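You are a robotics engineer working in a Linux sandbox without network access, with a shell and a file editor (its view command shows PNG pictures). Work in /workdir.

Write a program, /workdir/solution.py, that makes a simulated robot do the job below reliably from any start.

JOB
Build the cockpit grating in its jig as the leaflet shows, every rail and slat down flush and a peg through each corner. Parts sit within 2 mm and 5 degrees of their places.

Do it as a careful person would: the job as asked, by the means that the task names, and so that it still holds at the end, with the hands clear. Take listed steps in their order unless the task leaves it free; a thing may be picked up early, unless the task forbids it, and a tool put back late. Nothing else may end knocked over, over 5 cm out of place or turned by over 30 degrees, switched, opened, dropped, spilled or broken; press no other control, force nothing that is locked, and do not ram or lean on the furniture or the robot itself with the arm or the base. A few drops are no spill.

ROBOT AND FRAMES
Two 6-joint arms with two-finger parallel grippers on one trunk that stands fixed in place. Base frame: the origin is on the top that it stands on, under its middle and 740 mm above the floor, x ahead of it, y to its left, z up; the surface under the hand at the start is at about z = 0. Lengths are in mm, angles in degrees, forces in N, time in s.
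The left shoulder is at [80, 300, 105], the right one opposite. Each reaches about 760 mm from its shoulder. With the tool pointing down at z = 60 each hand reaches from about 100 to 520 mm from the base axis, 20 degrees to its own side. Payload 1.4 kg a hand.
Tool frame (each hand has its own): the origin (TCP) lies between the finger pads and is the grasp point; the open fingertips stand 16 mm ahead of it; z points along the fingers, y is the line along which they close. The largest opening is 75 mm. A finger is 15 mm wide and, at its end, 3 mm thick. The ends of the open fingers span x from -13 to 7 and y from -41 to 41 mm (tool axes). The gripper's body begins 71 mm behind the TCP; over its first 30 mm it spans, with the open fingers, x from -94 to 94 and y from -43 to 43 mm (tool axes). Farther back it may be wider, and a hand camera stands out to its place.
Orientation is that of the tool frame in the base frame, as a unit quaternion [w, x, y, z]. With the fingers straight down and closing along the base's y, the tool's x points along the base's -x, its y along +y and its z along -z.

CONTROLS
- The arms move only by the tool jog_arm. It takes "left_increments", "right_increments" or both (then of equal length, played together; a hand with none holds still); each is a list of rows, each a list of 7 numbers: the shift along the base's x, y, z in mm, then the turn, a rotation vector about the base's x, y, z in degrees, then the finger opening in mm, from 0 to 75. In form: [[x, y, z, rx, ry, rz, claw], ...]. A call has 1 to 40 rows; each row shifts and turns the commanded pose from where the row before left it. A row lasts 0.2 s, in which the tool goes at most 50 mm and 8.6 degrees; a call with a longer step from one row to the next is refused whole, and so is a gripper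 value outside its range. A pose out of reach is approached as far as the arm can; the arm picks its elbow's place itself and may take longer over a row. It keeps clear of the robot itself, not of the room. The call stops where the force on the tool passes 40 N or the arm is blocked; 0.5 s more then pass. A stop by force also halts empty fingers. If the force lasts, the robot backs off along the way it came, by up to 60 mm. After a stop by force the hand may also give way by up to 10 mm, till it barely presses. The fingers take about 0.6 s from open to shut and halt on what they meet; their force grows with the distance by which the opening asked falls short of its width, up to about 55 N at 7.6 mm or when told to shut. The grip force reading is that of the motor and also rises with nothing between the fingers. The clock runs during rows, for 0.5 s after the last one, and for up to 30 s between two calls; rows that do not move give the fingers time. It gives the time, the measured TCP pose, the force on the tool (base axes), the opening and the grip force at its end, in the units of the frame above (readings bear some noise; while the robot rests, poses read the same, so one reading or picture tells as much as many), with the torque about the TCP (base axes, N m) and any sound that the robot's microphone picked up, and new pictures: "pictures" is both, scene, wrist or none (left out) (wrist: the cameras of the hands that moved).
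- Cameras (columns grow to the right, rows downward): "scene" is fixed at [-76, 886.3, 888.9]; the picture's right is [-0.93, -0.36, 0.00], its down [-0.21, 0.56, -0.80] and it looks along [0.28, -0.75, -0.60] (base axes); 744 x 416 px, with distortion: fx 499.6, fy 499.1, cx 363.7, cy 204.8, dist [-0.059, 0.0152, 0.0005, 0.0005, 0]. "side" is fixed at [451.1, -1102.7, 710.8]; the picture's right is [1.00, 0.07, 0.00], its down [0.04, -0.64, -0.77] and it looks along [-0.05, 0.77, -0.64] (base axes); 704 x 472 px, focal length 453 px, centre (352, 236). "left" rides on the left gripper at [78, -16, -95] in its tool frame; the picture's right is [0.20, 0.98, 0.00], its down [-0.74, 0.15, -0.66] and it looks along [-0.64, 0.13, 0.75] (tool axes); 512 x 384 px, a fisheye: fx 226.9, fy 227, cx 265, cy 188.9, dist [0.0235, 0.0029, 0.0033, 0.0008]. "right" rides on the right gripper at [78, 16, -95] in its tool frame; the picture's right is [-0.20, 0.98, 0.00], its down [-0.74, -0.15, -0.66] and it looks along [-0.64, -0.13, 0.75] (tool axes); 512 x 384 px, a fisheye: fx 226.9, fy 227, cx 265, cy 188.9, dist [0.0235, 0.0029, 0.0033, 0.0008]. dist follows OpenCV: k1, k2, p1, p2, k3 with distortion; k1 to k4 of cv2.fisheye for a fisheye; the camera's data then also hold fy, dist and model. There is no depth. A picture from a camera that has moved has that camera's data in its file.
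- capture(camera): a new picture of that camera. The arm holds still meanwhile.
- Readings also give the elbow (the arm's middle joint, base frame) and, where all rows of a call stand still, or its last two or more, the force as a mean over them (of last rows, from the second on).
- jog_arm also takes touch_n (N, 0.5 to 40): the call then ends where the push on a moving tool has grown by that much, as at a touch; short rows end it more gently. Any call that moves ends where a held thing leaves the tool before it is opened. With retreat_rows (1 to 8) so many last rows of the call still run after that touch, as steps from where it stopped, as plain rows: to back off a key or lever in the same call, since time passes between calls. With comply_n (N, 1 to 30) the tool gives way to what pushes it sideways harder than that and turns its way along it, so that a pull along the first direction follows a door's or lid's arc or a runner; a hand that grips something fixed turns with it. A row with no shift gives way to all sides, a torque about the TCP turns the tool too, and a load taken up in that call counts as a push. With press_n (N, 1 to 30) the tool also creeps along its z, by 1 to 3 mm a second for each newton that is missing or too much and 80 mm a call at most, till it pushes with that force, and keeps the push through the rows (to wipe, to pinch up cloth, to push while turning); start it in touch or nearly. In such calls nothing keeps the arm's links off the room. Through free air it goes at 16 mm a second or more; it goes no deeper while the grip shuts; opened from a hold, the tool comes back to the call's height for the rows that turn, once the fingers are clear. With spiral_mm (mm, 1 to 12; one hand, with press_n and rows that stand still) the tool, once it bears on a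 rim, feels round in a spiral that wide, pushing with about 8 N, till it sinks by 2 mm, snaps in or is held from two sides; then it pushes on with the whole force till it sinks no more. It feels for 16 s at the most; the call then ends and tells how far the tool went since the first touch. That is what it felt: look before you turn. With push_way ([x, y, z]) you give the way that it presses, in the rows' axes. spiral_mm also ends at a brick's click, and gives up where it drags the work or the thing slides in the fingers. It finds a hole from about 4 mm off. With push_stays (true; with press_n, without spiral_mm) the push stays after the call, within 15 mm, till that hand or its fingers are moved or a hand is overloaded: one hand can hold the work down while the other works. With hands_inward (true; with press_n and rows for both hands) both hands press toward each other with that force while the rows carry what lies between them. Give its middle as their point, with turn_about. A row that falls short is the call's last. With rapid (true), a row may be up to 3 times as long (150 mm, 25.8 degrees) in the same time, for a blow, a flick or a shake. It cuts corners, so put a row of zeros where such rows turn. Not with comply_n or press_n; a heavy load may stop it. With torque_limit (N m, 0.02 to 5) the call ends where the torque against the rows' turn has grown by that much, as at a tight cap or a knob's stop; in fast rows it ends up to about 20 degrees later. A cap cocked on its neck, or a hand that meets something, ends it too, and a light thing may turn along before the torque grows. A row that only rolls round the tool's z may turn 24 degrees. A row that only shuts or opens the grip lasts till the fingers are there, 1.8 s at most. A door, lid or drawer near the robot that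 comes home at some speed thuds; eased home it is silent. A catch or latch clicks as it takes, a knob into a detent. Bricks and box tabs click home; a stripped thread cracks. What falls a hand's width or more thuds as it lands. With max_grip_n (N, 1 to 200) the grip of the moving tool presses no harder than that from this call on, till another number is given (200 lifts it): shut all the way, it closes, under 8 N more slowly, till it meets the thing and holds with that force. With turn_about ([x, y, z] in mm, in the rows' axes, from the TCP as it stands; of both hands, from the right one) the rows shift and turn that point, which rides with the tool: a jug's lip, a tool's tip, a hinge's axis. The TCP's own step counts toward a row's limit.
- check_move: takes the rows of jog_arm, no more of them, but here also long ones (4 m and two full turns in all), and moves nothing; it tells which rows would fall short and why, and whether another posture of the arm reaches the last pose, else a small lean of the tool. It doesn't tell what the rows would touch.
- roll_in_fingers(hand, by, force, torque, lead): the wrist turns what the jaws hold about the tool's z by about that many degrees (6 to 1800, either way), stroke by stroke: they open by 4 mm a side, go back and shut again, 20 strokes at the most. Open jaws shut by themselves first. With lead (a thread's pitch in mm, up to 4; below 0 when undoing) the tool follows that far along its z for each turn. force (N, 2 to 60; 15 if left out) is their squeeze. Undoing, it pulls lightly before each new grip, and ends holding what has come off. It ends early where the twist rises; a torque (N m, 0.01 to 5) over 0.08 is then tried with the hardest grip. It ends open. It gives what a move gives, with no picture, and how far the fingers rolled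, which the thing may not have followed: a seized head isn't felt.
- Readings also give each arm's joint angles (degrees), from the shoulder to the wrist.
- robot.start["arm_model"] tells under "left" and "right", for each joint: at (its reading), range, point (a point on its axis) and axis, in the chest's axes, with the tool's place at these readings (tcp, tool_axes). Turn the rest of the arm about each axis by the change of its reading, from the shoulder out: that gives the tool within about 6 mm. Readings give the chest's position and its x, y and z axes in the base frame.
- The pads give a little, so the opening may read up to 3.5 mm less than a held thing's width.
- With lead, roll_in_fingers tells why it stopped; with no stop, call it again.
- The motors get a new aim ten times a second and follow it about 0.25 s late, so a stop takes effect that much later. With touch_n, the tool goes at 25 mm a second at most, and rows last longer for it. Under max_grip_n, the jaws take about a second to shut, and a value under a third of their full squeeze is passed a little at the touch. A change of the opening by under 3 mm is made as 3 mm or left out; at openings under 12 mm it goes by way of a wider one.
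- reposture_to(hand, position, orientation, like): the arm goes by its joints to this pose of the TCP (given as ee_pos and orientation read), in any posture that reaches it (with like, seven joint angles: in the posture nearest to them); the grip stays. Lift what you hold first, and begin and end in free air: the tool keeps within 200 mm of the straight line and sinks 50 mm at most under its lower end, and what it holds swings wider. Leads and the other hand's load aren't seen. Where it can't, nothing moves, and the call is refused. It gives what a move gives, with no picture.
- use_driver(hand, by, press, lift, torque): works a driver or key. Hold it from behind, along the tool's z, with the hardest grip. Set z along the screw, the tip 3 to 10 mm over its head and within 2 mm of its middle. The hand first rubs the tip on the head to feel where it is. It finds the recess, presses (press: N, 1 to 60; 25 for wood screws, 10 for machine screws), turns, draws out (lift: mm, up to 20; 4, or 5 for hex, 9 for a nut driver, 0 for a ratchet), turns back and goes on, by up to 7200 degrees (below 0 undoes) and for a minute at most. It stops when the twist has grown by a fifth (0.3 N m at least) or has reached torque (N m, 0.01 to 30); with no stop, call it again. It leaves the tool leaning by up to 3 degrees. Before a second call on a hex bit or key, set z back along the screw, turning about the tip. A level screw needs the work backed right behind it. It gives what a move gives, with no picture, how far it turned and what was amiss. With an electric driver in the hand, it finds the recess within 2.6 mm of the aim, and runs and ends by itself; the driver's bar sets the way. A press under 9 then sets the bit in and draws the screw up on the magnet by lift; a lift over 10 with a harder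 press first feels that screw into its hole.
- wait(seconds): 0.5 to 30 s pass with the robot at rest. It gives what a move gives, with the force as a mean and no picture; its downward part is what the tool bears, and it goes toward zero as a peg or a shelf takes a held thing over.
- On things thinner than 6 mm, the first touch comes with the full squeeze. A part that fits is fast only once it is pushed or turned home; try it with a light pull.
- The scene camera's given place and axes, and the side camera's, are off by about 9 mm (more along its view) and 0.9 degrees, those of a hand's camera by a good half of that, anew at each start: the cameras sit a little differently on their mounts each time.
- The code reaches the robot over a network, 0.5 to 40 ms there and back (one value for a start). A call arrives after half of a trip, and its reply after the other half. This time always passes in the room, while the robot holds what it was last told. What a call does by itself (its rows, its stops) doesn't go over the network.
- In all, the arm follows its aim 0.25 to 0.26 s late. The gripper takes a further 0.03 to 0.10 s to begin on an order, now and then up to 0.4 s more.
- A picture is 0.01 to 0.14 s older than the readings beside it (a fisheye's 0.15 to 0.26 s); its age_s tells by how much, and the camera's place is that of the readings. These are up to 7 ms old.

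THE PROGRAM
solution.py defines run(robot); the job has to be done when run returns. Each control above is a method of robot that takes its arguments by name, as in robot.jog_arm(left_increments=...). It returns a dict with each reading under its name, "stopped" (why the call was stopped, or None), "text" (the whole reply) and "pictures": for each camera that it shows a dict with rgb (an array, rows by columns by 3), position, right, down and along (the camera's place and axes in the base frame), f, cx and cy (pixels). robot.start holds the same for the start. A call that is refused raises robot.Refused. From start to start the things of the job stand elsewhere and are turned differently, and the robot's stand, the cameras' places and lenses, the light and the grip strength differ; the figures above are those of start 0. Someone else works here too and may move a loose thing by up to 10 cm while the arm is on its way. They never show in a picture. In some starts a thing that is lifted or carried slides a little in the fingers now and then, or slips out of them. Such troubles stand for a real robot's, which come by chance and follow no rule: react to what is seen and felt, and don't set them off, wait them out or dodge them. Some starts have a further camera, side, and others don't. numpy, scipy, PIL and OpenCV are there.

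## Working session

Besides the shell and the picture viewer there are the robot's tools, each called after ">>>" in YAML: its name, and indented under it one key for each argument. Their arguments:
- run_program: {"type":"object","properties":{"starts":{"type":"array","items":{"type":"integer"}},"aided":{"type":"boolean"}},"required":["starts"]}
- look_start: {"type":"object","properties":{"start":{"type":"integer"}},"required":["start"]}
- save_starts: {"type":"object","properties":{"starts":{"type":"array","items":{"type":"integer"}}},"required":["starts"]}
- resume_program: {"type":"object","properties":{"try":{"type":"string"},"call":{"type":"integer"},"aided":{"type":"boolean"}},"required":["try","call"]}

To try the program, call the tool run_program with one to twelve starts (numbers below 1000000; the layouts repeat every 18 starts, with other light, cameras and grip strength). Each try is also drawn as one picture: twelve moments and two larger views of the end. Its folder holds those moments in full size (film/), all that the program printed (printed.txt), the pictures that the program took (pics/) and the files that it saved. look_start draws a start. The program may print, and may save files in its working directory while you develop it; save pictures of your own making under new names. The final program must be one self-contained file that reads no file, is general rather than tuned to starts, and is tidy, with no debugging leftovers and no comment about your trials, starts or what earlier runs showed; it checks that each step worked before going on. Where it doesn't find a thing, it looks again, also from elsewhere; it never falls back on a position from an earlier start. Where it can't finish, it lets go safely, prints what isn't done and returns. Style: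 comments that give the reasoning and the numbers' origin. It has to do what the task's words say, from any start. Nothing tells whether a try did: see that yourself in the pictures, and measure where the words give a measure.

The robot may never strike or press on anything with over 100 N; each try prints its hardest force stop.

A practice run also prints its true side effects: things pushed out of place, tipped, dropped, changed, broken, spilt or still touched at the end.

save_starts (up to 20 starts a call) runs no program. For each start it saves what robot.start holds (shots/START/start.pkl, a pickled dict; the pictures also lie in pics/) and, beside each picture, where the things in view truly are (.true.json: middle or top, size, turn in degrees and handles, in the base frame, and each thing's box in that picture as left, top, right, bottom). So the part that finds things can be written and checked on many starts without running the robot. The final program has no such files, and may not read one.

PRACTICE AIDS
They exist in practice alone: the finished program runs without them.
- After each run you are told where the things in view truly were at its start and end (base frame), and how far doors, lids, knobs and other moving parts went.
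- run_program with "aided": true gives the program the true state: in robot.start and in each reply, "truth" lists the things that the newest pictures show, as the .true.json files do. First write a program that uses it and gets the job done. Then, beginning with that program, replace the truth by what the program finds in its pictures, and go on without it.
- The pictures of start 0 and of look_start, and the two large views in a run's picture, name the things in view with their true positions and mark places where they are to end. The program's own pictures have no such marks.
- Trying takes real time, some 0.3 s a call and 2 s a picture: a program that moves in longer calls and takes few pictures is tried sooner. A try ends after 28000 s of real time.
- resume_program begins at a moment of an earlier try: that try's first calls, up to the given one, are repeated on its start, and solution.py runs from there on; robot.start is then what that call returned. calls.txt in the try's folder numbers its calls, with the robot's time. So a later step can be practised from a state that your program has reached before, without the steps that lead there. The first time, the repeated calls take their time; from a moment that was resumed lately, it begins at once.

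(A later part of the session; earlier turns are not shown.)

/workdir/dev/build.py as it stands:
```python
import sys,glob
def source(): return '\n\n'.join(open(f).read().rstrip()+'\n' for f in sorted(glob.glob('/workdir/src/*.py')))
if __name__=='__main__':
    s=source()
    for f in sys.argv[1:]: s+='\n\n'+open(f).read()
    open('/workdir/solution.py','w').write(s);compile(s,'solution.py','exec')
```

```bash
cd /workdir && sed -n 172,186p solution.py; sed -n 240,275p solution.py; sed -n 1078,1095p solution.py; grep -n "BENCH" solution.py
```

```text
    u, _, v = np.linalg.svd([[-0.203 * s, -0.738, -0.643], [0.979, -0.153 * s, -0.133 * s], [0, -0.657, 0.754]])
    return pose(u @ v, (78, 16 * s, -94.4))


class Calibration:
    """Where an arm's tool and camera truly are, given its joint readings.

    The unknowns are joint offsets, the base's tilt and shift, the camera's mount,
    the joints' sag under gravity and their backlash. They differ at each start
    and are learnt from the pictures. USUAL is what this kind of arm measures on
    average (sag in degrees a N m), and SPREAD how far one may be from that.
    """
    OFFSET, TILT, SHIFT, MOUNT, SAG, BACKLASH = (slice(0, 6), slice(6, 8), slice(8, 11), slice(11, 17),
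                                                 slice(17, 21), slice(21, 27))
    SPREAD = np.r_[np.array([1.5, 1.5, 1.5, 3, 2, 2]) * DEG, [0.7 * DEG] * 2, [12] * 3, spread(0.6, 6),
        q = solve_joints(self.hand, inverse(self.base(self.values)) @ T)
        return q - self.joint_error(q, way, self.values)


# ---------------------------------------------------------------- the things' shapes
# The parts' outer sizes are the kit's; notches, holes and the jig were measured in
# close pictures. A bar lies along its x with its underside at z = 0.

LONG_RAIL, SHORT_RAIL, PEG, BEARER, SLAT = "long rail", "short rail", "corner peg", "long bearer", "cross slat"
JIG, RACK, LEAFLET = "jig", "peg rack", "leaflet"
BARS = (LONG_RAIL, SHORT_RAIL, BEARER, SLAT)
PITCH = 42.0
BOARD_TOP, STOP_TOP, BAR_HEIGHT = 12.2, 18.6, 20.0
PEG_RADIUS, PEG_LENGTH = 5.85, 34.0
BEVEL = 0.7
RACK_HOLES, RACK_FLOOR = (-67.5, -22.5, 22.5, 67.5), 6.0
LEAFLET_LEAN = pose(rot_y(30 * DEG), (0, 0, 4))
KIT = {LONG_RAIL: 2, SHORT_RAIL: 2, PEG: 4, BEARER: 3, SLAT: 5, RACK: 1, LEAFLET: 1}

BENCH, TEAK, BOARD, RED, PALE, STEEL, PAPER = range(7)
# Each material's colour on a face that looks up, and the shade of that face, of the
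# four upright ones and of a bore's wall.
TOP_COLOURS = np.array([[105, 120, 145], [152, 104, 74], [182, 156, 124], [156, 100, 92], [200, 178, 145],
                        [95, 90, 85], [175, 172, 168]], float)
SHADES = np.array([1, 0.47, 0.47, 0.47, 0.47, 0.33])
PALETTE = (TOP_COLOURS[:, None] * SHADES[:, None]).reshape(-1, 3)
GLOSS = np.tile([1, 2.3, 2.3, 2.3, 2.3, 1], len(TOP_COLOURS))[:, None]


class Blocks:
    """A shape made of boxes (x0, x1, y0, y1, z0, z1, material), with bores and screw heads."""

    def __init__(self, boxes, bores=(), screws=()):
        boxes = np.array(boxes, float)
        self.los = np.minimum(boxes[:, 0:6:2], boxes[:, 1:6:2])
        self.his = np.maximum(boxes[:, 0:6:2], boxes[:, 1:6:2])
    def match(self, layers, centres, template, angles):
        """Lay a template on each centre at each angle; the best score (0 to 1) of each, and its pose.

        A template's rows are x, y, layer and weight, which is negative where the layer is to be empty.
        """
        cells = np.flatnonzero(centres)
        weights = (template[:, 3] / np.abs(template[:, 3]).sum()).astype(np.float32)
        flat = np.array(layers, np.float32).ravel() - 0.5
        scores = np.zeros((len(angles), len(cells)))
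        for row, angle in zip(scores, angles):
            steps = (template[:, :2] @ rot_z(angle)[:2, :2].T / self.cell).round()
            offsets = (steps @ [self.size[1], 1] + template[:, 2] * centres.size).astype(int)
            row += 0.5 + flat.take(cells[:, None] + offsets, mode="clip") @ weights
        places = np.c_[self.xy.reshape(-1, 2)[cells], 0 * cells]
        return scores.max(0), pose(rot_z(angles[scores.argmax(0)]), places)


def group(xs, ys, weight, layer=0):
259:BENCH, TEAK, BOARD, RED, PALE, STEEL, PAPER = range(7)
493:IS_BENCH, IS_WOOD, IS_TEAK, IS_PALE, IS_STREAK, IS_PAPER, IS_NEW = range(7)
1154:ON_THE_BENCH = spread([0.03, 0.03, 2.5], [3, 3, 0.1])
1172:            scene.add(Thing(JIG, pose(rot_z(heading(T)), T[:3, 3] * [1, 1, 0])), ON_THE_BENCH * [1, 1, 10, 30, 30, 1])
1203:    ground = np.maximum(chart.paint(views, IS_BENCH, [0]), chart.grow(chart.outline(scene.jig.corners), 8))
1223:    blue = (chart.paint(views, IS_BENCH, [0], scene.of_kind(LEAFLET)) > 0.7) | chart.outline(scene.jig.corners)
1288:                scene.add(winner, ON_THE_BENCH)
1296:        search(candidates(flat, (5, 15), (IS_WOOD, IS_TEAK), 0.75), 5, 0.05, ON_THE_BENCH)
1301:                scene.add(peg, ON_THE_BENCH)
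1305:                *candidates({PEG: [lying]}, (6,), (IS_PALE, IS_STREAK, IS_PALE), 0.78)], 12, 1, ON_THE_BENCH * [1, 1, 4, 2, 2, 1])
2329:        self.scene.loosen(thing, ON_THE_BENCH / 2)
2408:            self.let_go(arm, gap, shift(*((arm.tool @ arm.hold)[:2, 3] - place[:2, 3])) @ place, ON_THE_BENCH)
```

```bash
cd /workdir && cat src/70_job.py
```

```text
# ---------------------------------------------------------------- the job

HOVER = 55.0                       # over a grip or a seat: the highest thing, a seated peg, stands 46 mm high
OUTWARD = {"left": 1, "right": -1}


def parked(hand):
    """Folded and turned away from the other arm's work."""
    return np.array([80 * OUTWARD[hand], -10, 10, -10, 0, 0]) * DEG


class Job:
    """Does one step at a time, always the one that the scene as last seen calls for."""

    def __init__(self, robot):
        self.robot, self.scene = robot, Scene()
        self.arms = {hand: Arm(robot, self.scene.calibrations[hand]) for hand in HANDS}
        self.planner = Planner(self.scene)
        # Places where something went missing or couldn't be made out, and the missing parts as they were last known.
        self.leads, self.missing = [], []
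        # The trip under way, and the tool pose at which its part was taken.
        self.trip, self.origin = None, None
        self.active, self.goal = None, None
        self.surveys, self.setbacks, self.setbacks_checked = 0, 0, 0
        # Whether the bench was surveyed since a part went missing, and the grating checked since it was last touched.
        self.searched, self.checked = False, True
        self.proud = []
        self.finger_pictures = {hand: [robot.start["pictures"][hand]["rgb"]] for hand in HANDS}

    # ------------------------------------------------------------ moving

    def rise(self, arm):
        """Go straight up till fingers and load are above all that stands on the bench."""
        points = apply(arm.hold, arm.load.thing.box) if arm.load else TIP[None]
        height = HOVER + 5 - apply(arm.tool, points)[:, 2].min()
        if height > 8:
            start = arm.tool
            arm.follow([arm.joints(arm.raised(start, share * height)) for share in (0.2, 0.4, 0.7, 1)], 14)

    def travel(self, arm, goal, claw=None):
        if self.active not in (None, arm):
            self.park(self.active)
        self.active, self.goal = arm, arm.calibration.tool(goal)
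        self.rise(arm)
        arm.drift = np.eye(4)
        opening = arm.opening if claw is None else max(claw, arm.opening)
        arm.fly(Room(self.scene).route(arm, goal, opening / 2, self.planner.rng), claw)

    def hover(self, arm, tool, claw=None):
        """Go to a little above a tool pose."""
        try:
            self.travel(arm, arm.calibration.joints(arm.raised(tool, HOVER)), claw)
        finally:
            self.goal = tool

    def park(self, arm):
        self.travel(arm, parked(arm.hand))
        self.active = None

    # ------------------------------------------------------------ looking

    def look(self, arm, slack=1.0, tries=1):
        """Learn from a picture. Parts that should be plain to see but aren't are given up, to be sought anew."""
        view = arm.view()
        if not (self.scene.observe(view, arm.load, tries, slack) or self.scene.observe(view, arm.load, 4, 3 * slack)):
            view.reset()
        arm.drift = view.T @ inverse(arm.calibration.camera(arm.q, arm.way))
        for thing in self.scene.of_kind(*SEATS):
            if thing.seat is None and view.lacks(thing):
                self.lose(thing)
        return view

    def lose(self, thing):
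        if thing in self.scene.things:
            self.scene.remove(thing)
        self.leads.append(thing.centre)
        self.missing.append(thing)
        self.searched = False

    def look_round(self, place, count, tries=1):
        """Views of a place from one side after another."""
        for hand, q in self.planner.viewpoints(place, count):
            self.travel(self.arms[hand], q, claw=0)
            yield self.look(self.arms[hand], tries=tries)

    def look_before_acting(self, arm):
        self.look(arm)
        if self.leads:
            raise Mishap("something has been moved")

    def learn_fingers(self, arm):
        """Tie the camera to the fingers, once pictures against different backgrounds show both tips."""
        pictures = self.finger_pictures[arm.hand]
        arm.grip(75)
        view = arm.view()
        pictures.append(view.rgb)
        tips = find_fingertips(pictures, view.lens, arm.calibration.mount(), arm.opening) if len(pictures) > 2 else None
        if tips is not None:
            self.scene.learn_mount(arm.hand, view.lens, tips, arm.opening)
            del self.finger_pictures[arm.hand]

    def sweep(self, arm):
        """Eight pictures straight down from 350 mm, round the arm's base; each survey takes them from other places."""
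        views, out, offset = [], OUTWARD[arm.hand], (0, -15, 15)[self.surveys % 3]
        for side, turn in ((1, 85), (1, 40), (1, -5), (1, -50), (-1, -45), (-1, 0), (-1, 45), (-1, 90)):
            q = np.array([(turn + offset) * out, 10, -8, -6, 36 * side * out, -90 * side * out]) * DEG
            if self.scene.bench is None:
                arm.follow([q])
            else:
                self.travel(arm, q)
            if arm.hand in self.finger_pictures and len(views) >= 2:
                self.learn_fingers(arm)
            # Shut fingers hide far less.
            if arm.claw:
                arm.grip(0)
            views.append(arm.view())
        return views

    def first_survey(self):
        """Before anything is known, the arms move only high above the bench."""
        scene, views, pending = self.scene, [], list(self.arms.values())
        for arm in pending:
            arm.follow([np.r_[arm.q[0], np.array([10, -8, -6]) * DEG, arm.q[4:]], parked(arm.hand)])
        # An arm whose pictures don't show the jig well takes others.
        while pending and self.surveys < 3:
            known = len(views)
            for arm in pending:
                views += self.sweep(arm)
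                arm.follow([parked(arm.hand)])
            self.surveys += 1
            for view in views[known:]:
                view.reset()
            calibrated = calibrate_on_jig(scene, views[known:])
            pending = [arm for arm in pending if arm.hand not in calibrated]
        if scene.jig:
            for view in sorted(views, key=lambda view: -view.sight_of(scene.jig)):
                scene.observe(view, tries=2)
            for view in views:
                view.reset()
            find_leaflet(scene, views)
            find_bench(scene, views)
            self.leads = find_parts(scene, views)
            # Each part, seen from several sides, improves the calibration far from the jig.
            for view in views:
                scene.observe(view)

    def survey(self):
        views = [view for arm in self.arms.values() for view in self.sweep(arm)]
        self.surveys, self.searched = self.surveys + 1, True
        for view in views:
            self.scene.observe(view, tries=2)
        if self.scene.absent(LEAFLET):
            find_leaflet(self.scene, views)
        self.leads = find_parts(self.scene, views) + [thing.centre for thing in self.missing[:3]]

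    def inspect(self, place):
        """Look for absent parts round a place."""
        # The search for flat parts would mistake a bar that fell or lay on others, so then it comes second.
        views, flat = [], all(thing.centre[2] < BAR_HEIGHT for thing in self.missing)
        for view in self.look_round(place * [1, 1, 0], 3):
            views.append(view)
            if len(views) == 2 and flat:
                find_parts(self.scene, views)
                if not any(map(self.scene.absent, SEATS)):
                    return
        if any(map(self.scene.absent, BARS)):
            place = find_fallen(self.scene, views)
            if place is not None:
                find_fallen(self.scene, list(self.look_round(place, 3)))
        find_parts(self.scene, views)

    # ------------------------------------------------------------ handling

    def fetch(self, trip):
        arm, thing = self.arms[trip.hand], trip.thing

        def goal():
            return thing.T @ trip.turn @ trip.grip

        def opening():
            costs, gaps = Room(self.scene, thing).rate(arm.hand, goal()[None], trip.width)
            if not np.isfinite(costs[0]):
                raise Mishap("there is less room for the hand than it seemed")
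            return trip.width + 2 * gaps[0]

        self.hover(arm, goal(), opening())
        # It may have been nudged since it was last seen.
        self.scene.loosen(thing, ON_THE_BENCH / 2)
        self.look_before_acting(arm)
        arm.glide(arm.raised(goal(), 26), 15, within=3)
        self.look_before_acting(arm)
        claw = opening()
        if claw != arm.claw:
            arm.grip(claw)
        # The fingers' gap is what the hand may be off by as it passes the part's top.
        arm.glide(arm.raised(goal(), 20), 8, within=(claw - trip.width) / 5)
        arm.glide(goal(), 7, within=2, corrections=2)
        if arm.miss(goal()) > 5:
            raise Mishap("the fingers were held up")
        arm.grip(0)
        # The pads give by up to 3.5 mm.
        if not -4 < arm.opening - trip.width < 3:
            arm.grip(claw)
            self.lose(thing)
            raise Mishap("the grip missed")
        # The squeeze has centred the part and squared it with the pads.
        planned = inverse(trip.grip)
        twist = twist_between(planned, inverse(arm.tool) @ thing.T @ trip.turn, TIP) * [0, 1, 0, 1, 0, 1]
        self.scene.remove(thing)
        self.trip, self.origin = trip, arm.tool
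        arm.load = Load(thing, arm.calibration.mount(), motion(twist, TIP) @ planned, trip.width)
        self.rise(arm)
        self.look(arm)

    def deliver(self, arm):
        """Take the load to its seat or a step nearer; failing that to any free spot, crooked as it may be held."""
        planner, trip = self.planner, self.trip._replace(shun=(*self.leads, *self.trip.shun))
        choice = planner.destination(arm, trip, 2 if trip.seats else 8)
        if not choice:
            places, values, _ = planner.onward(Room(self.scene), arm.load.thing.kind, 900, False)
            seats = len(planner.open_seats(arm.load.thing.kind))
            trip = trip._replace(places=places[seats:], values=np.minimum(values[seats:], 50), seats=[])
            choice = (planner.destination(arm, trip, 8)
                      or planner.destination(arm, trip._replace(lean=trip.lean @ trip.grip @ arm.hold), 15))
        if not choice:
            self.put_back(arm)
        elif choice.seat is None:
            self.set_down(arm, choice.place, choice.gap)
        else:
            self.put_in(arm, *choice)

    def put_back(self, arm):
        self.planner.failures.append((arm.hand, self.origin))
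        self.set_down(arm, self.origin @ arm.hold, 4)

    def bring(self, arm, place):
        self.hover(arm, place @ inverse(arm.hold))
        self.look(arm)

    def let_go(self, arm, gap, T, doubt):
        """Open the fingers on a part that then rests about at T, and look at it from above."""
        thing, width = arm.load.thing, arm.load.width
        arm.load, thing.T = None, T
        self.scene.add(thing, doubt)
        if abs(arm.tool[2, 1]) < 0.5:
            arm.relax()
            arm.grip(width + 2 * gap)
        else:
            # One finger lies under the part, and would tip it back if it rose. So the hand bears
            # down, opens a little and is drawn back level, while the upper finger tips the part on.
            start, end = arm.tool, shift(*-35 * unit(arm.tool[:2, 2])) @ arm.tool
            arm.work([(start, apply(start, TIP), (0, 0, -3), 5), (end, apply(end, TIP), (0, 0, -2), 9)], width + 2.5)
        self.rise(arm)
        return self.look(arm)

    def set_down(self, arm, place, gap):
        known, thing = len(self.leads), arm.load.thing
        self.bring(arm, place)
        if len(self.leads) > known:
            raise Mishap("something has been moved")
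        tool = place @ inverse(arm.hold)
        arm.glide(arm.raised(tool, 8), 14, within=3)
        arm.work([(shift(z=-1) @ tool, apply(tool, TIP), (0, 0, force), 3) for force in (0, -1.5)])
        # What is let go at a slant falls some way or other, and what didn't fit may have another face up than it seemed.
        unknown = 0.001 < abs(place[2, 2]) < 0.999 or arm.load.refused
        try:
            self.let_go(arm, gap, shift(*((arm.tool @ arm.hold)[:2, 3] - place[:2, 3])) @ place, ON_THE_BENCH)
        finally:
            if unknown and thing in self.scene.things:
                self.lose(thing)

    # ------------------------------------------------------------ seating

    def misfit(self, thing, number):
        """By how much a part's corners, or the ends of a peg's axis, are off their places in a seat."""
        points = thing.box * [0, 0, 1] if thing.kind == PEG else thing.box
        seats = SEATS[thing.kind][number] @ GRIPS[thing.kind].turns
        offsets = apply(inverse(self.scene.jig.T) @ thing.T, points) - apply(seats, points)
        return offsets[np.abs(offsets).sum((1, 2)).argmin()]

    def mirrors(self, arm, place):
        """The signs with which there is room for the fitting, those first that suit the grip and the arm's reach."""
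        kind, grip = arm.load.thing.kind, inverse(arm.hold)
        costs = self.planner.fitting(Room(self.scene), arm.hand, kind, place[None], grip)[0]
        # With the low end on the grip's side, the press has less leverage to pivot the part in the fingers.
        costs += [across < 0 if kind == PEG else along * apply(grip, TIP)[0] > 0 for along, across in MIRRORS[kind]]
        return [MIRRORS[kind][k] for k in np.argsort(costs, kind="stable") if np.isfinite(costs[k])]

    @staticmethod
    def run_steps(arm, place, steps):
        arm.work([(place @ offset @ inverse(arm.hold), (place @ offset)[:3, 3], place[:3, :3] @ force, rows)
                  for offset, force, rows in steps])

    def work_in(self, arm, place, mirror):
        steps, thing = fitting_steps(arm.load.thing.kind, *mirror), arm.load.thing
        # The tilted part's low corner hangs below its middle.
        touch = steps[0][0]
        dip = -(thing.box @ touch[:3, :3].T)[:, 2].min()
        arm.glide(arm.raised(place @ touch @ inverse(arm.hold), dip + 10), 12, within=2.5)
        self.look(arm)
        if mirror not in self.mirrors(arm, place):
            return
        arm.glide(arm.raised(place @ touch @ inverse(arm.hold), dip + 3), 6, within=1.3)
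        self.run_steps(arm, place, [(touch, np.zeros(3), 3), *steps])

        def on_lower_rail():
            return thing.kind == PEG and 5 < (inverse(place) @ arm.tool @ arm.hold)[2, 3] < HALF + 5

        if on_lower_rail():
            # Turning by two fifths of a circle, each sweep crosses the hole.
            for k in range(10):
                self.run_steps(arm, place, as_steps(pry(k * 0.8 * np.pi)))
                if not on_lower_rail():
                    break
            self.run_steps(arm, place, steps[-1:])

    def put_in(self, arm, place, gap, number):
        thing, seat = arm.load.thing, inverse(self.scene.jig.T) @ place
        seat[2, 3] += BOARD_TOP - apply(seat, thing.box)[:, 2].min()
        self.bring(arm, self.scene.jig.T @ seat)
        self.checked = False
        for mirror in (self.mirrors(arm, self.scene.jig.T @ seat) * 3)[:3]:
            self.work_in(arm, self.scene.jig.T @ seat, mirror)
            # Under strain the joints' play puts the hand some millimetres off its readings.
            self.look(arm, slack=6)
            # A bar with one end on an edge has its middle at least 3.2 mm up. The fingertips
            # may meet the rail before a peg is quite down.
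            x, y, z = self.misfit(thing, number).mean(0)
            if np.hypot(x, y) < 9 and z < (6.5 if thing.kind == PEG else 2.6):
                view = self.let_go(arm, gap, self.scene.jig.T @ seat, spread(0.7, [1, 1, 2]))
                if not self.accept(thing, number, [view]):
                    self.review({thing: number})
                return
            arm.relax()
            arm.drift = np.eye(4)
            self.rise(arm)
        # It is to be set down and gripped afresh.
        self.trip.values[:len(self.trip.seats)], arm.load.refused = np.inf, True
        self.setbacks += 0.5
        raise Mishap("the part doesn't go in")

    def accept(self, thing, number, views):
        """Count a part as seated if it is seen flush; the jig's play is then all that it can be off by."""
        offsets = self.misfit(thing, number)
        shares, counts = np.array([view.agreement(thing) for view in views]).reshape(-1, 2).T
        seen = thing in self.scene.things and shares @ counts / (counts.sum() + 3) > 0.4
        if not (seen and np.abs(offsets[:, :2]).max() < 3 and offsets[:, 2].max() < 1.8):
            return False
        seats = self.scene.jig.T @ SEATS[thing.kind][number] @ GRIPS[thing.kind].turns
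        thing.T, thing.seat = seats[np.abs((seats - thing.T) * [50, 50, 50, 1]).sum((1, 2)).argmin()], number
        self.scene.tie(thing, self.scene.jig, spread([0.05, 0.05, 0.15], [0.3, 0.3, 0.1]))
        return True

    def review(self, seats):
        """Measure these parts in their seats afresh and press home what stands proud. Returns those that still do."""
        for pressing in (False, True, True):
            for thing, number in seats.items():
                if pressing:
                    self.press(thing, number)
                if thing in self.scene.things:
                    self.scene.loosen(thing, spread([0.7, 0.7, 0.2], [0.4, 0.4, 2.5]))
            middle = np.mean([thing.centre for thing in seats], axis=0)
            views = list(self.look_round(middle, 2 + (len(seats) > 4), tries=3))
            seats = {thing: number for thing, number in seats.items()
                     if not self.accept(thing, number, views) and thing in self.scene.things}
            if not seats:
                break
        return list(seats)

    def press(self, thing, number):
        """Press on a peg, or on the full wood near a bar's higher end, with the shut fingers."""
        offsets = self.misfit(thing, number)
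        if np.abs(offsets[:, :2]).max() > 5 or offsets[:, 2].max() < 1:
            return
        tops = np.array([[0, 0, 0], [0, 0, PEG_LENGTH]] if thing.kind == PEG
                        else [[x * 1.5 * PITCH, 10 - thing.shape.hi[1], BAR_HEIGHT] for x in (-1, 1)])
        top = max(apply(thing.T, tops), key=lambda point: point[2])
        for hand in sorted(HANDS, key=lambda hand: np.linalg.norm(top - ARM_BASE[hand])):
            tools = self.planner.hook_poses(Room(self.scene), hand, top[None] + [0, 0, 5])
            if tools is not None:
                arm = self.arms[hand]
                self.hover(arm, tools[0], claw=0)
                self.look(arm)
                arm.glide(tools[0], 10, within=1.5)
                arm.work([(shift(z=-5) @ tools[0], top, (0, 0, force), 4) for force in (0, -12, -12, 0)])
                return

    def check_grating(self):
        """Work on one part can lift another. What stays up is taken out again, unless later parts lie on it."""
        seated = [thing for thing in self.scene.things if thing.seat is not None]
        self.proud = self.review({thing: thing.seat for thing in seated}) if seated else []
        self.checked = True
        for thing in self.proud:
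            if thing.kind == max((other.kind for other in seated), key=list(SEATS).index):
                thing.seat = None

    # ------------------------------------------------------------ the whole

    def swing(self, push):
        """Hook a part with the shut fingers and draw it to where it can be gripped."""
        arm, thing = self.arms[push.hand], push.thing
        self.hover(arm, thing.T @ push.tools[0], claw=0)
        self.look_before_acting(arm)
        arm.glide(arm.raised(thing.T @ push.tools[0], 22), 12, within=3)
        self.look_before_acting(arm)
        tools = thing.T @ push.tools
        arm.glide(arm.raised(tools[0], 5), 7, within=2.5)
        thing.T = push.end
        self.lose(thing)
        # Pressing harder than 2 N rolls the bar over.
        arm.work([(T, apply(T, TIP), (0, 0, -1.0), 4) for T in tools])
        arm.glide(arm.raised(blend(tools[-1], tools[-2], 0.5), 12), 8)

    def unseated(self, *kinds):
        return [thing for thing in self.scene.of_kind(*kinds) if thing.seat is None]

    def plans(self, kind):
        """Ways to bring one part of this kind nearer to its seat, the plainest first; None for those that fail."""
        planner, things = self.planner, self.unseated(kind)
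        # What lies loose on the jig or across other parts is in the way of all else.
        for thing in filter(self.scene.in_the_way, self.unseated(*SEATS)):
            yield planner.trip([thing], seating=thing.kind == kind) or planner.righting([thing])
        if things:
            yield planner.trip(things) or planner.righting(things)
            yield planner.trip(things, 12 * DEG, seating=False) or planner.righting(things, 12 * DEG)
            # A standing peg would be knocked over by a push, so that is the very last resort.
            yield planner.push([thing for thing in things if kind != PEG or abs(thing.T[2, 2]) < 0.7])
            yield planner.clearing(things)
            yield planner.trip(things, 22 * DEG, seating=False) or planner.push(things)

    def advance(self, kind):
        plan = next(filter(None, self.plans(kind)), None)
        if isinstance(plan, Trip):
            self.fetch(plan)
        elif plan:
            self.swing(plan)
        else:
            # No way is left: the parts may be other than they seemed.
            self.setbacks += 1
            self.planner.failures.clear()
            for thing in self.unseated(kind):
                self.lose(thing)
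            self.searched = False

    def step(self):
        """Do what is next. False when all is done or nothing more can be."""
        absent = any(map(self.scene.absent, SEATS))
        kind = next(filter(self.planner.open_seats, SEATS), None)
        self.missing = [thing for thing in self.missing if self.scene.absent(thing.kind)]
        if not self.scene.jig:
            self.first_survey()
            return bool(self.scene.jig)
        if self.active and self.active.load:
            self.deliver(self.active)
        elif self.leads:
            place = self.leads.pop()
            if absent:
                self.inspect(place)
        elif self.setbacks > 6:
            return False
        elif absent and not self.searched:
            self.survey()
        elif not self.checked and (not kind or self.setbacks > self.setbacks_checked):
            self.setbacks_checked = self.setbacks
            self.check_grating()
        elif kind:
            self.advance(kind)
        else:
            return False
        return True

    def recover(self):
        """After a mishap: note a dropped part, back off from a stop, and keep the next plan from repeating the move."""
        arm = self.active
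        if arm and arm.load and arm.opening < arm.load.width - 5:
            arm.load.thing.T = arm.tool @ arm.hold
            self.lose(arm.load.thing)
            arm.load = None
        elif arm:
            self.planner.failures.append((arm.hand, self.goal))
        if arm:
            with contextlib.suppress(Mishap):
                arm.back_off()

    def attempt(self, action, *arguments):
        try:
            return action(*arguments)
        except (Mishap, self.robot.Refused):
            self.recover()
            return True

    def run(self):
        # The job takes about 50 steps when nothing goes wrong.
        for _ in range(200):
            if not self.attempt(self.step):
                break
        for _ in range(4):
            if self.active:
                self.attempt(self.put_back if self.active.load else self.park, self.active)
        left = [f"{len(self.planner.open_seats(kind))} x {kind} to fit" for kind in SEATS if self.planner.open_seats(kind)]
        left += [f"a {thing.kind} isn't seen to be flush" for thing in self.proud if thing.seat is not None]
        print("Not done: " + ", ".join(left) if left else "The grating is built.")


def run(robot):
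    Job(robot).run()
```

```bash
cd /workdir && python - <<'E'
import glob
for f in glob.glob('src/*.py'):
    s=open(f).read()
    a="""backlash. They differ at each start
    and are learnt from the pictures."""
    if a in s:
        s=s.replace(a,"""backlash. They aren't known beforehand
    and are learnt from the pictures.""")
        open(f,'w').write(s); print(f)
E
python dev/build.py && python -c "import ast;ast.parse(open('solution.py').read())" && cp solution.py /tmp/solution_run040.py && md5sum solution.py
```

```text
src/10_frames.py
62ceeb3aa930853d1eea9474cdde7385  solution.py
```

>>> run_program:
  starts: [72,73,74,75,76,77,78,79,80,81]
  aided: false

```text
start 72: the program ran to its end; ended at 1250 s after 647 calls; force stops 0; side effects: none; picture: runs/040_start72/film.png
truly, at the start (base frame, mm): long rail middle [365.0, -28.0, 10.0], turned -177.0 degrees; long rail middle [399.0, 43.0, 10.0], turned -4.0 degrees; short rail middle [165.0, -489.0, 10.0], turned -41.0 degrees; short rail middle [312.0, -486.0, 10.0], turned -94.0 degrees; corner peg middle [218.0, -277.0, 17.0], turned -162.0 degrees; corner peg middle [394.0, -623.0, 17.0], turned 140.0 degrees; corner peg middle [243.0, -615.0, 17.0], turned 78.0 degrees; corner peg middle [552.0, -656.0, 17.0], turned -15.0 degrees; long bearer middle [495.0, 136.0, 10.0], turned 7.0 degrees; long bearer middle [483.0, 202.0, 10.0], turned 3.0 degrees; long bearer middle [319.0, 312.0, 10.0], turned -177.0 degrees; cross slat middle [753.0, -488.0, 10.0], turned 78.0 degrees; cross slat middle [440.0, -700.0, 10.0], turned 20.0 degrees; cross slat middle [450.0, -422.0, 10.0], turned -81.0 degrees; cross slat middle [529.0, -407.0, 10.0], turned 91.0 degrees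; cross slat middle [386.0, -466.0, 10.0], turned 81.0 degrees
truly, at the end (base frame, mm): long rail middle [395.0, -100.0, 22.0], turned -180.0 degrees; long rail middle [395.0, -281.0, 22.0], turned 0.0 degrees; short rail middle [263.0, -190.0, 22.0], turned -90.0 degrees; short rail middle [528.0, -190.0, 22.0], turned 90.0 degrees; corner peg middle [263.0, -281.0, 29.0], turned -170.0 degrees; corner peg middle [527.0, -280.0, 29.0], turned -170.0 degrees; corner peg middle [263.0, -100.0, 29.0], turned -180.0 degrees; corner peg middle [527.0, -100.0, 29.0], turned 36.0 degrees; long bearer middle [395.0, -191.0, 22.0], turned 0.0 degrees; long bearer middle [395.0, -149.0, 22.0], turned 0.0 degrees; long bearer middle [395.0, -232.0, 22.0], turned -180.0 degrees; cross slat middle [311.0, -191.0, 22.0], turned -90.0 degrees; cross slat middle [354.0, -191.0, 22.0], turned -90.0 degrees; cross slat middle [438.0, -190.0, 22.0], turned 90.0 degrees; cross slat middle [480.0, -190.0, 22.0], turned 90.0 degrees; cross slat middle [396.0, -191.0, 22.0], turned -90.0 degrees
The grating is built.

start 73: the program ran to its end; ended at 1300 s after 648 calls; force stops 0; side effects: none; picture: runs/040_start73/film.png
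truly, at the start (base frame, mm): long rail middle [342.0, -27.0, 10.0], turned 180.0 degrees; long rail middle [321.0, 54.0, 10.0], turned 171.0 degrees; short rail middle [160.0, -504.0, 10.0], turned 162.0 degrees; short rail middle [204.0, -332.0, 10.0], turned 83.0 degrees; corner peg middle [550.0, -457.0, 17.0], turned -19.0 degrees; corner peg middle [514.0, -336.0, 17.0], turned 97.0 degrees; corner peg middle [440.0, -316.0, 17.0], turned 110.0 degrees; corner peg middle [568.0, -692.0, 17.0], turned -111.0 degrees; long bearer middle [479.0, 313.0, 10.0], turned -171.0 degrees; long bearer middle [337.0, 155.0, 10.0], turned 4.0 degrees; long bearer middle [361.0, 216.0, 10.0], turned 1.0 degrees; cross slat middle [363.0, -396.0, 11.0], turned -100.0 degrees; cross slat middle [442.0, -441.0, 10.0], turned -101.0 degrees; cross slat middle [250.0, -641.0, 10.0], turned -158.0 degrees; cross slat middle [504.0, -454.0, 10.0], turned -90.0 degrees; cross slat middle [611.0, -495.0, 10.0], turned 86.0 degrees
truly, at the end (base frame, mm): long rail middle [395.0, -100.0, 22.0], turned 180.0 degrees; long rail middle [396.0, -281.0, 22.0], turned 0.0 degrees; short rail middle [263.0, -190.0, 22.0], turned -90.0 degrees; short rail middle [528.0, -190.0, 22.0], turned 90.0 degrees; corner peg middle [263.0, -100.0, 29.0], turned 37.0 degrees; corner peg middle [527.0, -280.0, 29.0], turned 115.0 degrees; corner peg middle [263.0, -280.0, 29.0], turned 123.0 degrees; corner peg middle [527.0, -100.0, 29.0], turned -14.0 degrees; long bearer middle [395.0, -148.0, 22.0], turned -180.0 degrees; long bearer middle [396.0, -190.0, 22.0], turned 0.0 degrees; long bearer middle [396.0, -232.0, 22.0], turned 0.0 degrees; cross slat middle [353.0, -190.0, 22.0],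 turned -90.0 degrees; cross slat middle [437.0, -190.0, 22.0], turned -90.0 degrees; cross slat middle [479.0, -190.0, 22.0], turned -90.0 degrees; cross slat middle [311.0, -190.0, 22.0], turned -90.0 degrees; cross slat middle [396.0, -191.0, 22.0], turned 90.0 degrees
The grating is built.

start 74: the program ran to its end; ended at 984 s after 510 calls; force stops 0; side effects: none; picture: runs/040_start74/film.png
truly, at the start (base frame, mm): long rail middle [243.0, 5.0, 10.0], turned 177.0 degrees; long rail middle [337.0, 98.0, 10.0], turned -1.0 degrees; short rail middle [220.0, -372.0, 10.0], turned 87.0 degrees; short rail middle [124.0, -491.0, 10.0], turned -114.0 degrees; corner peg middle [570.0, -390.0, 17.0], turned 109.0 degrees; corner peg middle [454.0, -494.0, 17.0], turned 163.0 degrees; corner peg middle [483.0, -545.0, 23.0], turned 165.0 degrees; corner peg middle [420.0, -667.0, 17.0], turned 91.0 degrees; long bearer middle [430.0, 174.0, 10.0], turned 1.0 degrees; long bearer middle [304.0, 235.0, 10.0], turned 11.0 degrees; long bearer middle [250.0, 342.0, 10.0], turned 159.0 degrees; cross slat middle [277.0, -412.0, 10.0], turned -85.0 degrees; cross slat middle [346.0, -355.0, 10.0], turned -101.0 degrees; cross slat middle [415.0, -364.0, 10.0], turned -98.0 degrees; cross slat middle [477.0, -383.0, 10.0], turned -81.0 degrees; cross slat middle [693.0, -439.0, 10.0], turned 105.0 degrees
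truly, at the end (base frame, mm): long rail middle [346.0, -50.0, 22.0], turned -180.0 degrees; long rail middle [346.0, -231.0, 22.0], turned 0.0 degrees; short rail middle [213.0, -140.0, 22.0], turned -90.0 degrees; short rail middle [478.0, -140.0, 22.0], turned 90.0 degrees; corner peg middle [478.0, -50.0, 29.0], turned 161.0 degrees; corner peg middle [477.0, -230.0, 29.0], turned -161.0 degrees; corner peg middle [213.0, -50.0, 29.0], turned -115.0 degrees; corner peg middle [213.0, -230.0, 29.0], turned 162.0 degrees; long bearer middle [346.0, -141.0, 22.0], turned 0.0 degrees; long bearer middle [346.0, -99.0, 22.0], turned 0.0 degrees; long bearer middle [346.0, -183.0, 22.0], turned 0.0 degrees; cross slat middle [262.0, -140.0, 22.0], turned 90.0 degrees; cross slat middle [346.0, -140.0, 22.0], turned -90.0 degrees; cross slat middle [430.0, -141.0, 22.0], turned -90.0 degrees; cross slat middle [388.0, -140.0, 22.0], turned 90.0 degrees; cross slat middle [304.0, -141.0, 22.0], turned -90.0 degrees
The grating is built.

start 75: the program ran to its end; ended at 974 s after 535 calls; force stops 0; side effects: none; picture: runs/040_start75/film.png
truly, at the start (base frame, mm): long rail middle [330.0, -24.0, 10.0], turned 175.0 degrees; long rail middle [385.0, 45.0, 10.0], turned 2.0 degrees; short rail middle [196.0, -323.0, 10.0], turned -92.0 degrees; short rail middle [302.0, -489.0, 10.0], turned 88.0 degrees; corner peg middle [414.0, -548.0, 17.0], turned 173.0 degrees; corner peg middle [107.0, -414.0, 17.0], turned -3.0 degrees; corner peg middle [590.0, -540.0, 17.0], turned -178.0 degrees; corner peg middle [240.0, -532.0, 17.0], turned 162.0 degrees; long bearer middle [369.0, 111.0, 10.0], turned 2.0 degrees; long bearer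 middle [471.0, 155.0, 10.0], turned -1.0 degrees; long bearer middle [337.0, 244.0, 10.0], turned 11.0 degrees; cross slat middle [368.0, -438.0, 10.0], turned -98.0 degrees; cross slat middle [418.0, -425.0, 10.0], turned -87.0 degrees; cross slat middle [467.0, -433.0, 10.0], turned -92.0 degrees; cross slat middle [692.0, -439.0, 10.0], turned -6.0 degrees; cross slat middle [708.0, -593.0, 10.0], turned -60.0 degrees
truly, at the end (base frame, mm): long rail middle [395.0, -100.0, 22.0], turned -180.0 degrees; long rail middle [395.0, -281.0, 22.0], turned 0.0 degrees; short rail middle [263.0, -190.0, 22.0], turned -90.0 degrees; short rail middle [528.0, -190.0, 22.0], turned 90.0 degrees; corner peg middle [527.0, -280.0, 29.0], turned 162.0 degrees; corner peg middle [263.0, -100.0, 29.0], turned 118.0 degrees; corner peg middle [527.0, -100.0, 29.0], turned -121.0 degrees; corner peg middle [263.0, -280.0, 29.0], turned -145.0 degrees; long bearer middle [395.0, -149.0, 22.0], turned 0.0 degrees; long bearer middle [395.0, -233.0, 22.0], turned -180.0 degrees; long bearer middle [395.0, -191.0, 22.0], turned 0.0 degrees; cross slat middle [354.0, -190.0, 22.0], turned -90.0 degrees; cross slat middle [438.0, -190.0, 22.0], turned 90.0 degrees; cross slat middle [396.0, -191.0, 22.0], turned -90.0 degrees; cross slat middle [480.0, -191.0, 22.0], turned 90.0 degrees; cross slat middle [311.0, -191.0, 22.0], turned 90.0 degrees
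The grating is built.

start 76: the program ran to its end; ended at 1103 s after 545 calls; force stops 0; side effects: none; picture: runs/040_start76/film.png
truly, at the start (base frame, mm): long rail middle [253.0, -33.0, 10.0], turned 10.0 degrees; long rail middle [406.0, 44.0, 10.0], turned 1.0 degrees; short rail middle [282.0, -467.0, 10.0], turned -88.0 degrees; short rail middle [161.0, -522.0, 10.0], turned -120.0 degrees; corner peg middle [561.0, -656.0, 17.0], turned 150.0 degrees; corner peg middle [510.0, -319.0, 17.0], turned -160.0 degrees; corner peg middle [353.0, -587.0, 17.0], turned 117.0 degrees; corner peg middle [680.0, -433.0, 17.0], turned -111.0 degrees; long bearer middle [330.0, 239.0, 10.0], turned -158.0 degrees; long bearer middle [395.0, 153.0, 10.0], turned 0.0 degrees; long bearer middle [537.0, 94.0, 10.0], turned -180.0 degrees; cross slat middle [335.0, -469.0, 10.0], turned -89.0 degrees; cross slat middle [457.0, -419.0, 10.0], turned -99.0 degrees; cross slat middle [305.0, -703.0, 10.0], turned 72.0 degrees; cross slat middle [513.0, -451.0, 10.0], turned -88.0 degrees; cross slat middle [569.0, -463.0, 10.0], turned 96.0 degrees
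truly, at the end (base frame, mm): long rail middle [395.0, -99.0, 22.0], turned 180.0 degrees; long rail middle [395.0, -281.0, 22.0], turned 0.0 degrees; short rail middle [528.0, -190.0, 22.0], turned 90.0 degrees; short rail middle [263.0, -190.0, 22.0], turned -90.0 degrees; corner peg middle [527.0, -100.0, 29.0], turned -153.0 degrees; corner peg middle [527.0, -280.0, 29.0], turned -129.0 degrees; corner peg middle [263.0, -280.0, 29.0], turned 158.0 degrees; corner peg middle [263.0, -100.0, 29.0], turned -85.0 degrees; long bearer middle [395.0, -232.0, 22.0], turned -180.0 degrees; long bearer middle [395.0, -190.0, 22.0], turned 0.0 degrees; long bearer middle [395.0, -148.0, 22.0], turned -180.0 degrees; cross slat middle [354.0, -190.0, 22.0], turned 90.0 degrees; cross slat middle [312.0, -190.0, 22.0], turned 90.0 degrees; cross slat middle [480.0, -190.0, 22.0], turned -90.0 degrees; cross slat middle [438.0, -190.0, 22.0], turned 90.0 degrees; cross slat middle [395.0, -189.0, 22.0], turned -90.0 degrees
The grating is built.

start 77: the program ran to its end; ended at 915 s after 503 calls; force stops 0; side effects: none; picture: runs/040_start77/film.png
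truly, at the start (base frame, mm): long rail middle [303.0, -33.0, 10.0], turned 173.0 degrees; long rail middle [374.0, 42.0, 10.0], turned -3.0 degrees; short rail middle [182.0, -509.0, 10.0], turned 144.0 degrees; short rail middle [309.0, -452.0, 10.0], turned 90.0 degrees; corner peg middle [156.0, -367.0, 17.0], turned -108.0 degrees; corner peg middle [341.0, -592.0, 17.0], turned -94.0 degrees; corner peg middle [576.0, -549.0, 17.0], turned 51.0 degrees; corner peg middle [597.0, -515.0, 17.0], turned -4.0 degrees; long bearer middle [336.0, 114.0, 10.0], turned 0.0 degrees; long bearer middle [436.0, 298.0, 10.0], turned -174.0 degrees; long bearer middle [379.0, 212.0, 10.0], turned 166.0 degrees; cross slat middle [377.0, -455.0, 10.0], turned -90.0 degrees; cross slat middle [417.0, -422.0, 10.0], turned -88.0 degrees; cross slat middle [535.0, -425.0, 10.0], turned -95.0 degrees; cross slat middle [707.0, -576.0, 10.0], turned 110.0 degrees; cross slat middle [467.0, -447.0, 10.0], turned 88.0 degrees
truly, at the end (base frame, mm): long rail middle [395.0, -100.0, 22.0], turned -180.0 degrees; long rail middle [395.0, -281.0, 22.0], turned 0.0 degrees; short rail middle [263.0, -191.0, 22.0], turned -90.0 degrees; short rail middle [528.0, -190.0, 22.0], turned 90.0 degrees; corner peg middle [263.0, -281.0, 29.0], turned -54.0 degrees; corner peg middle [263.0, -101.0, 29.0], turned -4.0 degrees; corner peg middle [527.0, -280.0, 29.0], turned 95.0 degrees; corner peg middle [527.0, -100.0, 29.0], turned 52.0 degrees; long bearer middle [395.0, -149.0, 22.0], turned 0.0 degrees; long bearer middle [395.0, -233.0, 22.0], turned -180.0 degrees; long bearer middle [395.0, -190.0, 22.0], turned -180.0 degrees; cross slat middle [396.0, -190.0, 22.0],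 turned 90.0 degrees; cross slat middle [354.0, -191.0, 22.0], turned 90.0 degrees; cross slat middle [438.0, -191.0, 22.0], turned -90.0 degrees; cross slat middle [311.0, -191.0, 22.0], turned -90.0 degrees; cross slat middle [480.0, -190.0, 22.0], turned -90.0 degrees
The grating is built.

start 78: the program ran to its end; ended at 977 s after 551 calls; force stops 0; side effects: none; picture: runs/040_start78/film.png
truly, at the start (base frame, mm): long rail middle [424.0, -153.0, 10.0], turned -180.0 degrees; long rail middle [297.0, -41.0, 10.0], turned -8.0 degrees; short rail middle [99.0, -448.0, 10.0], turned -177.0 degrees; short rail middle [281.0, -531.0, 10.0], turned 71.0 degrees; corner peg middle [633.0, -537.0, 17.0], turned -172.0 degrees; corner peg middle [443.0, -453.0, 17.0], turned -159.0 degrees; corner peg middle [71.0, -507.0, 17.0], turned 132.0 degrees; corner peg middle [373.0, -773.0, 17.0], turned -40.0 degrees; long bearer middle [368.0, 51.0, 10.0], turned -176.0 degrees; long bearer middle [438.0, 230.0, 10.0], turned -163.0 degrees; long bearer middle [394.0, 109.0, 10.0], turned 6.0 degrees; cross slat middle [387.0, -562.0, 10.0], turned -92.0 degrees; cross slat middle [490.0, -822.0, 10.0], turned -162.0 degrees; cross slat middle [488.0, -496.0, 11.0], turned 92.0 degrees; cross slat middle [693.0, -687.0, 10.0], turned 93.0 degrees; cross slat middle [548.0, -510.0, 10.0], turned -93.0 degrees
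truly, at the end (base frame, mm): long rail middle [396.0, -201.0, 22.0], turned -180.0 degrees; long rail middle [396.0, -381.0, 22.0], turned 0.0 degrees; short rail middle [263.0, -291.0, 22.0], turned -90.0 degrees; short rail middle [528.0, -291.0, 22.0], turned 90.0 degrees; corner peg middle [527.0, -201.0, 29.0], turned -109.0 degrees; corner peg middle [263.0, -381.0, 29.0], turned -158.0 degrees; corner peg middle [263.0, -201.0, 29.0], turned -108.0 degrees; corner peg middle [527.0, -381.0, 29.0], turned -18.0 degrees; long bearer middle [396.0, -249.0, 22.0], turned -180.0 degrees; long bearer middle [396.0, -333.0, 22.0], turned -180.0 degrees; long bearer middle [396.0, -291.0, 22.0], turned 0.0 degrees; cross slat middle [480.0, -291.0, 22.0], turned -90.0 degrees; cross slat middle [354.0, -291.0, 22.0], turned -90.0 degrees; cross slat middle [438.0, -291.0, 22.0], turned -90.0 degrees; cross slat middle [396.0, -291.0, 22.0], turned -90.0 degrees; cross slat middle [312.0, -291.0, 22.0], turned 90.0 degrees
The grating is built.

start 79: the program ran to its end; ended at 902 s after 504 calls; force stops 0; side effects: none; picture: runs/040_start79/film.png
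truly, at the start (base frame, mm): long rail middle [352.0, -32.0, 10.0], turned -174.0 degrees; long rail middle [392.0, 50.0, 10.0], turned 1.0 degrees; short rail middle [190.0, -424.0, 10.0], turned -89.0 degrees; short rail middle [311.0, -460.0, 10.0], turned -96.0 degrees; corner peg middle [119.0, -407.0, 17.0], turned -29.0 degrees; corner peg middle [746.0, -411.0, 17.0], turned 30.0 degrees; corner peg middle [608.0, -607.0, 17.0], turned -40.0 degrees; corner peg middle [571.0, -373.0, 17.0], turned 115.0 degrees; long bearer middle [401.0, 104.0, 10.0], turned 1.0 degrees; long bearer middle [395.0, 153.0, 10.0], turned 0.0 degrees; long bearer middle [591.0, 258.0, 10.0], turned 109.0 degrees; cross slat middle [386.0, -429.0, 10.0], turned -88.0 degrees; cross slat middle [439.0, -560.0, 10.0], turned -4.0 degrees; cross slat middle [442.0, -434.0, 10.0], turned 89.0 degrees; cross slat middle [501.0, -438.0, 10.0], turned -80.0 degrees; cross slat middle [381.0, -648.0, 10.0], turned -26.0 degrees
truly, at the end (base frame, mm): long rail middle [395.0, -101.0, 22.0], turned 180.0 degrees; long rail middle [394.0, -281.0, 22.0], turned 0.0 degrees; short rail middle [527.0, -191.0, 22.0], turned 90.0 degrees; short rail middle [262.0, -191.0, 22.0], turned -90.0 degrees; corner peg middle [263.0, -281.0, 29.0], turned 43.0 degrees; corner peg middle [527.0, -281.0, 29.0], turned 57.0 degrees; corner peg middle [263.0, -101.0, 29.0], turned 53.0 degrees; corner peg middle [527.0, -101.0, 29.0], turned 134.0 degrees; long bearer middle [394.0, -191.0, 22.0], turned 0.0 degrees; long bearer middle [395.0, -149.0, 22.0], turned 0.0 degrees; long bearer middle [394.0, -233.0, 22.0], turned 0.0 degrees; cross slat middle [394.0, -191.0, 22.0], turned 90.0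 degrees; cross slat middle [437.0, -191.0, 22.0], turned 90.0 degrees; cross slat middle [478.0, -191.0, 22.0], turned 90.0 degrees; cross slat middle [310.0, -191.0, 22.0], turned 90.0 degrees; cross slat middle [352.0, -191.0, 22.0], turned 90.0 degrees
The grating is built.

start 80: the program ran to its end; ended at 1079 s after 583 calls; force stops 1, the hardest at 40 N; side effects: none; picture: runs/040_start80/film.png
truly, at the start (base frame, mm): long rail middle [219.0, -50.0, 10.0], turned -178.0 degrees; long rail middle [279.0, 11.0, 10.0], turned 2.0 degrees; short rail middle [0.0, -477.0, 10.0], turned 112.0 degrees; short rail middle [186.0, -425.0, 10.0], turned 80.0 degrees; corner peg middle [427.0, -539.0, 17.0], turned 114.0 degrees; corner peg middle [582.0, -606.0, 17.0], turned -115.0 degrees; corner peg middle [154.0, -593.0, 17.0], turned 99.0 degrees; corner peg middle [142.0, -560.0, 17.0], turned 177.0 degrees; long bearer middle [322.0, 64.0, 10.0], turned 2.0 degrees; long bearer middle [238.0, 113.0, 10.0], turned 2.0 degrees; long bearer middle [278.0, 295.0, 10.0], turned -167.0 degrees; cross slat middle [249.0, -411.0, 10.0], turned -92.0 degrees; cross slat middle [311.0, -465.0, 10.0], turned -79.0 degrees; cross slat middle [403.0, -702.0, 10.0], turned 34.0 degrees; cross slat middle [370.0, -429.0, 10.0], turned 95.0 degrees; cross slat middle [517.0, -523.0, 10.0], turned -87.0 degrees
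truly, at the end (base frame, mm): long rail middle [296.0, -99.0, 22.0], turned 180.0 degrees; long rail middle [296.0, -280.0, 22.0], turned 0.0 degrees; short rail middle [163.0, -190.0, 22.0], turned -90.0 degrees; short rail middle [428.0, -190.0, 22.0], turned 90.0 degrees; corner peg middle [163.0, -100.0, 29.0], turned -143.0 degrees; corner peg middle [163.0, -280.0, 29.0], turned -17.0 degrees; corner peg middle [428.0, -100.0, 29.0], turned -157.0 degrees; corner peg middle [427.0, -280.0, 29.0], turned -98.0 degrees; long bearer middle [296.0, -189.0, 22.0], turned 0.0 degrees; long bearer middle [296.0, -147.0, 22.0], turned 0.0 degrees; long bearer middle [296.0, -231.0, 22.0], turned 180.0 degrees; cross slat middle [254.0, -190.0, 22.0], turned 90.0 degrees; cross slat middle [296.0, -190.0, 22.0], turned 90.0 degrees; cross slat middle [212.0, -189.0, 22.0], turned 90.0 degrees; cross slat middle [338.0, -190.0, 22.0], turned -90.0 degrees; cross slat middle [380.0, -189.0, 22.0], turned 90.0 degrees
The grating is built.

start 81: the program ran to its end; ended at 871 s after 495 calls; force stops 0; side effects: none; picture: runs/040_start81/film.png
truly, at the start (base frame, mm): long rail middle [360.0, -86.0, 10.0], turned -6.0 degrees; long rail middle [371.0, 5.0, 10.0], turned -1.0 degrees; short rail middle [174.0, -376.0, 10.0], turned -106.0 degrees; short rail middle [269.0, -468.0, 10.0], turned 99.0 degrees; corner peg middle [491.0, -563.0, 17.0], turned -80.0 degrees; corner peg middle [317.0, -694.0, 17.0], turned 84.0 degrees; corner peg middle [524.0, -483.0, 17.0], turned 125.0 degrees; corner peg middle [339.0, -560.0, 17.0], turned 15.0 degrees; long bearer middle [395.0, 52.0, 10.0], turned 0.0 degrees; long bearer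 middle [384.0, 94.0, 10.0], turned 3.0 degrees; long bearer middle [408.0, 230.0, 10.0], turned 169.0 degrees; cross slat middle [375.0, -469.0, 10.0], turned -92.0 degrees; cross slat middle [428.0, -496.0, 10.0], turned -94.0 degrees; cross slat middle [646.0, -606.0, 10.0], turned 164.0 degrees; cross slat middle [430.0, -727.0, 10.0], turned 168.0 degrees; cross slat middle [663.0, -532.0, 10.0], turned 10.0 degrees
truly, at the end (base frame, mm): long rail middle [396.0, -331.0, 22.0], turned 0.0 degrees; long rail middle [395.0, -151.0, 22.0], turned -180.0 degrees; short rail middle [263.0, -241.0, 22.0], turned -90.0 degrees; short rail middle [528.0, -241.0, 22.0], turned 90.0 degrees; corner peg middle [263.0, -151.0, 29.0], turned -12.0 degrees; corner peg middle [527.0, -331.0, 29.0], turned 145.0 degrees; corner peg middle [527.0, -151.0, 29.0], turned 167.0 degrees; corner peg middle [263.0, -331.0, 29.0], turned 52.0 degrees; long bearer middle [396.0, -199.0, 22.0], turned 0.0 degrees; long bearer middle [396.0, -283.0, 22.0], turned 0.0 degrees; long bearer middle [396.0, -241.0, 22.0], turned -180.0 degrees; cross slat middle [438.0, -241.0, 22.0], turned 90.0 degrees; cross slat middle [480.0, -241.0, 22.0], turned 90.0 degrees; cross slat middle [312.0, -241.0, 22.0], turned -90.0 degrees; cross slat middle [395.0, -241.0, 22.0], turned -90.0 degrees; cross slat middle [354.0, -241.0, 22.0], turned 90.0 degrees
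The grating is built.
```

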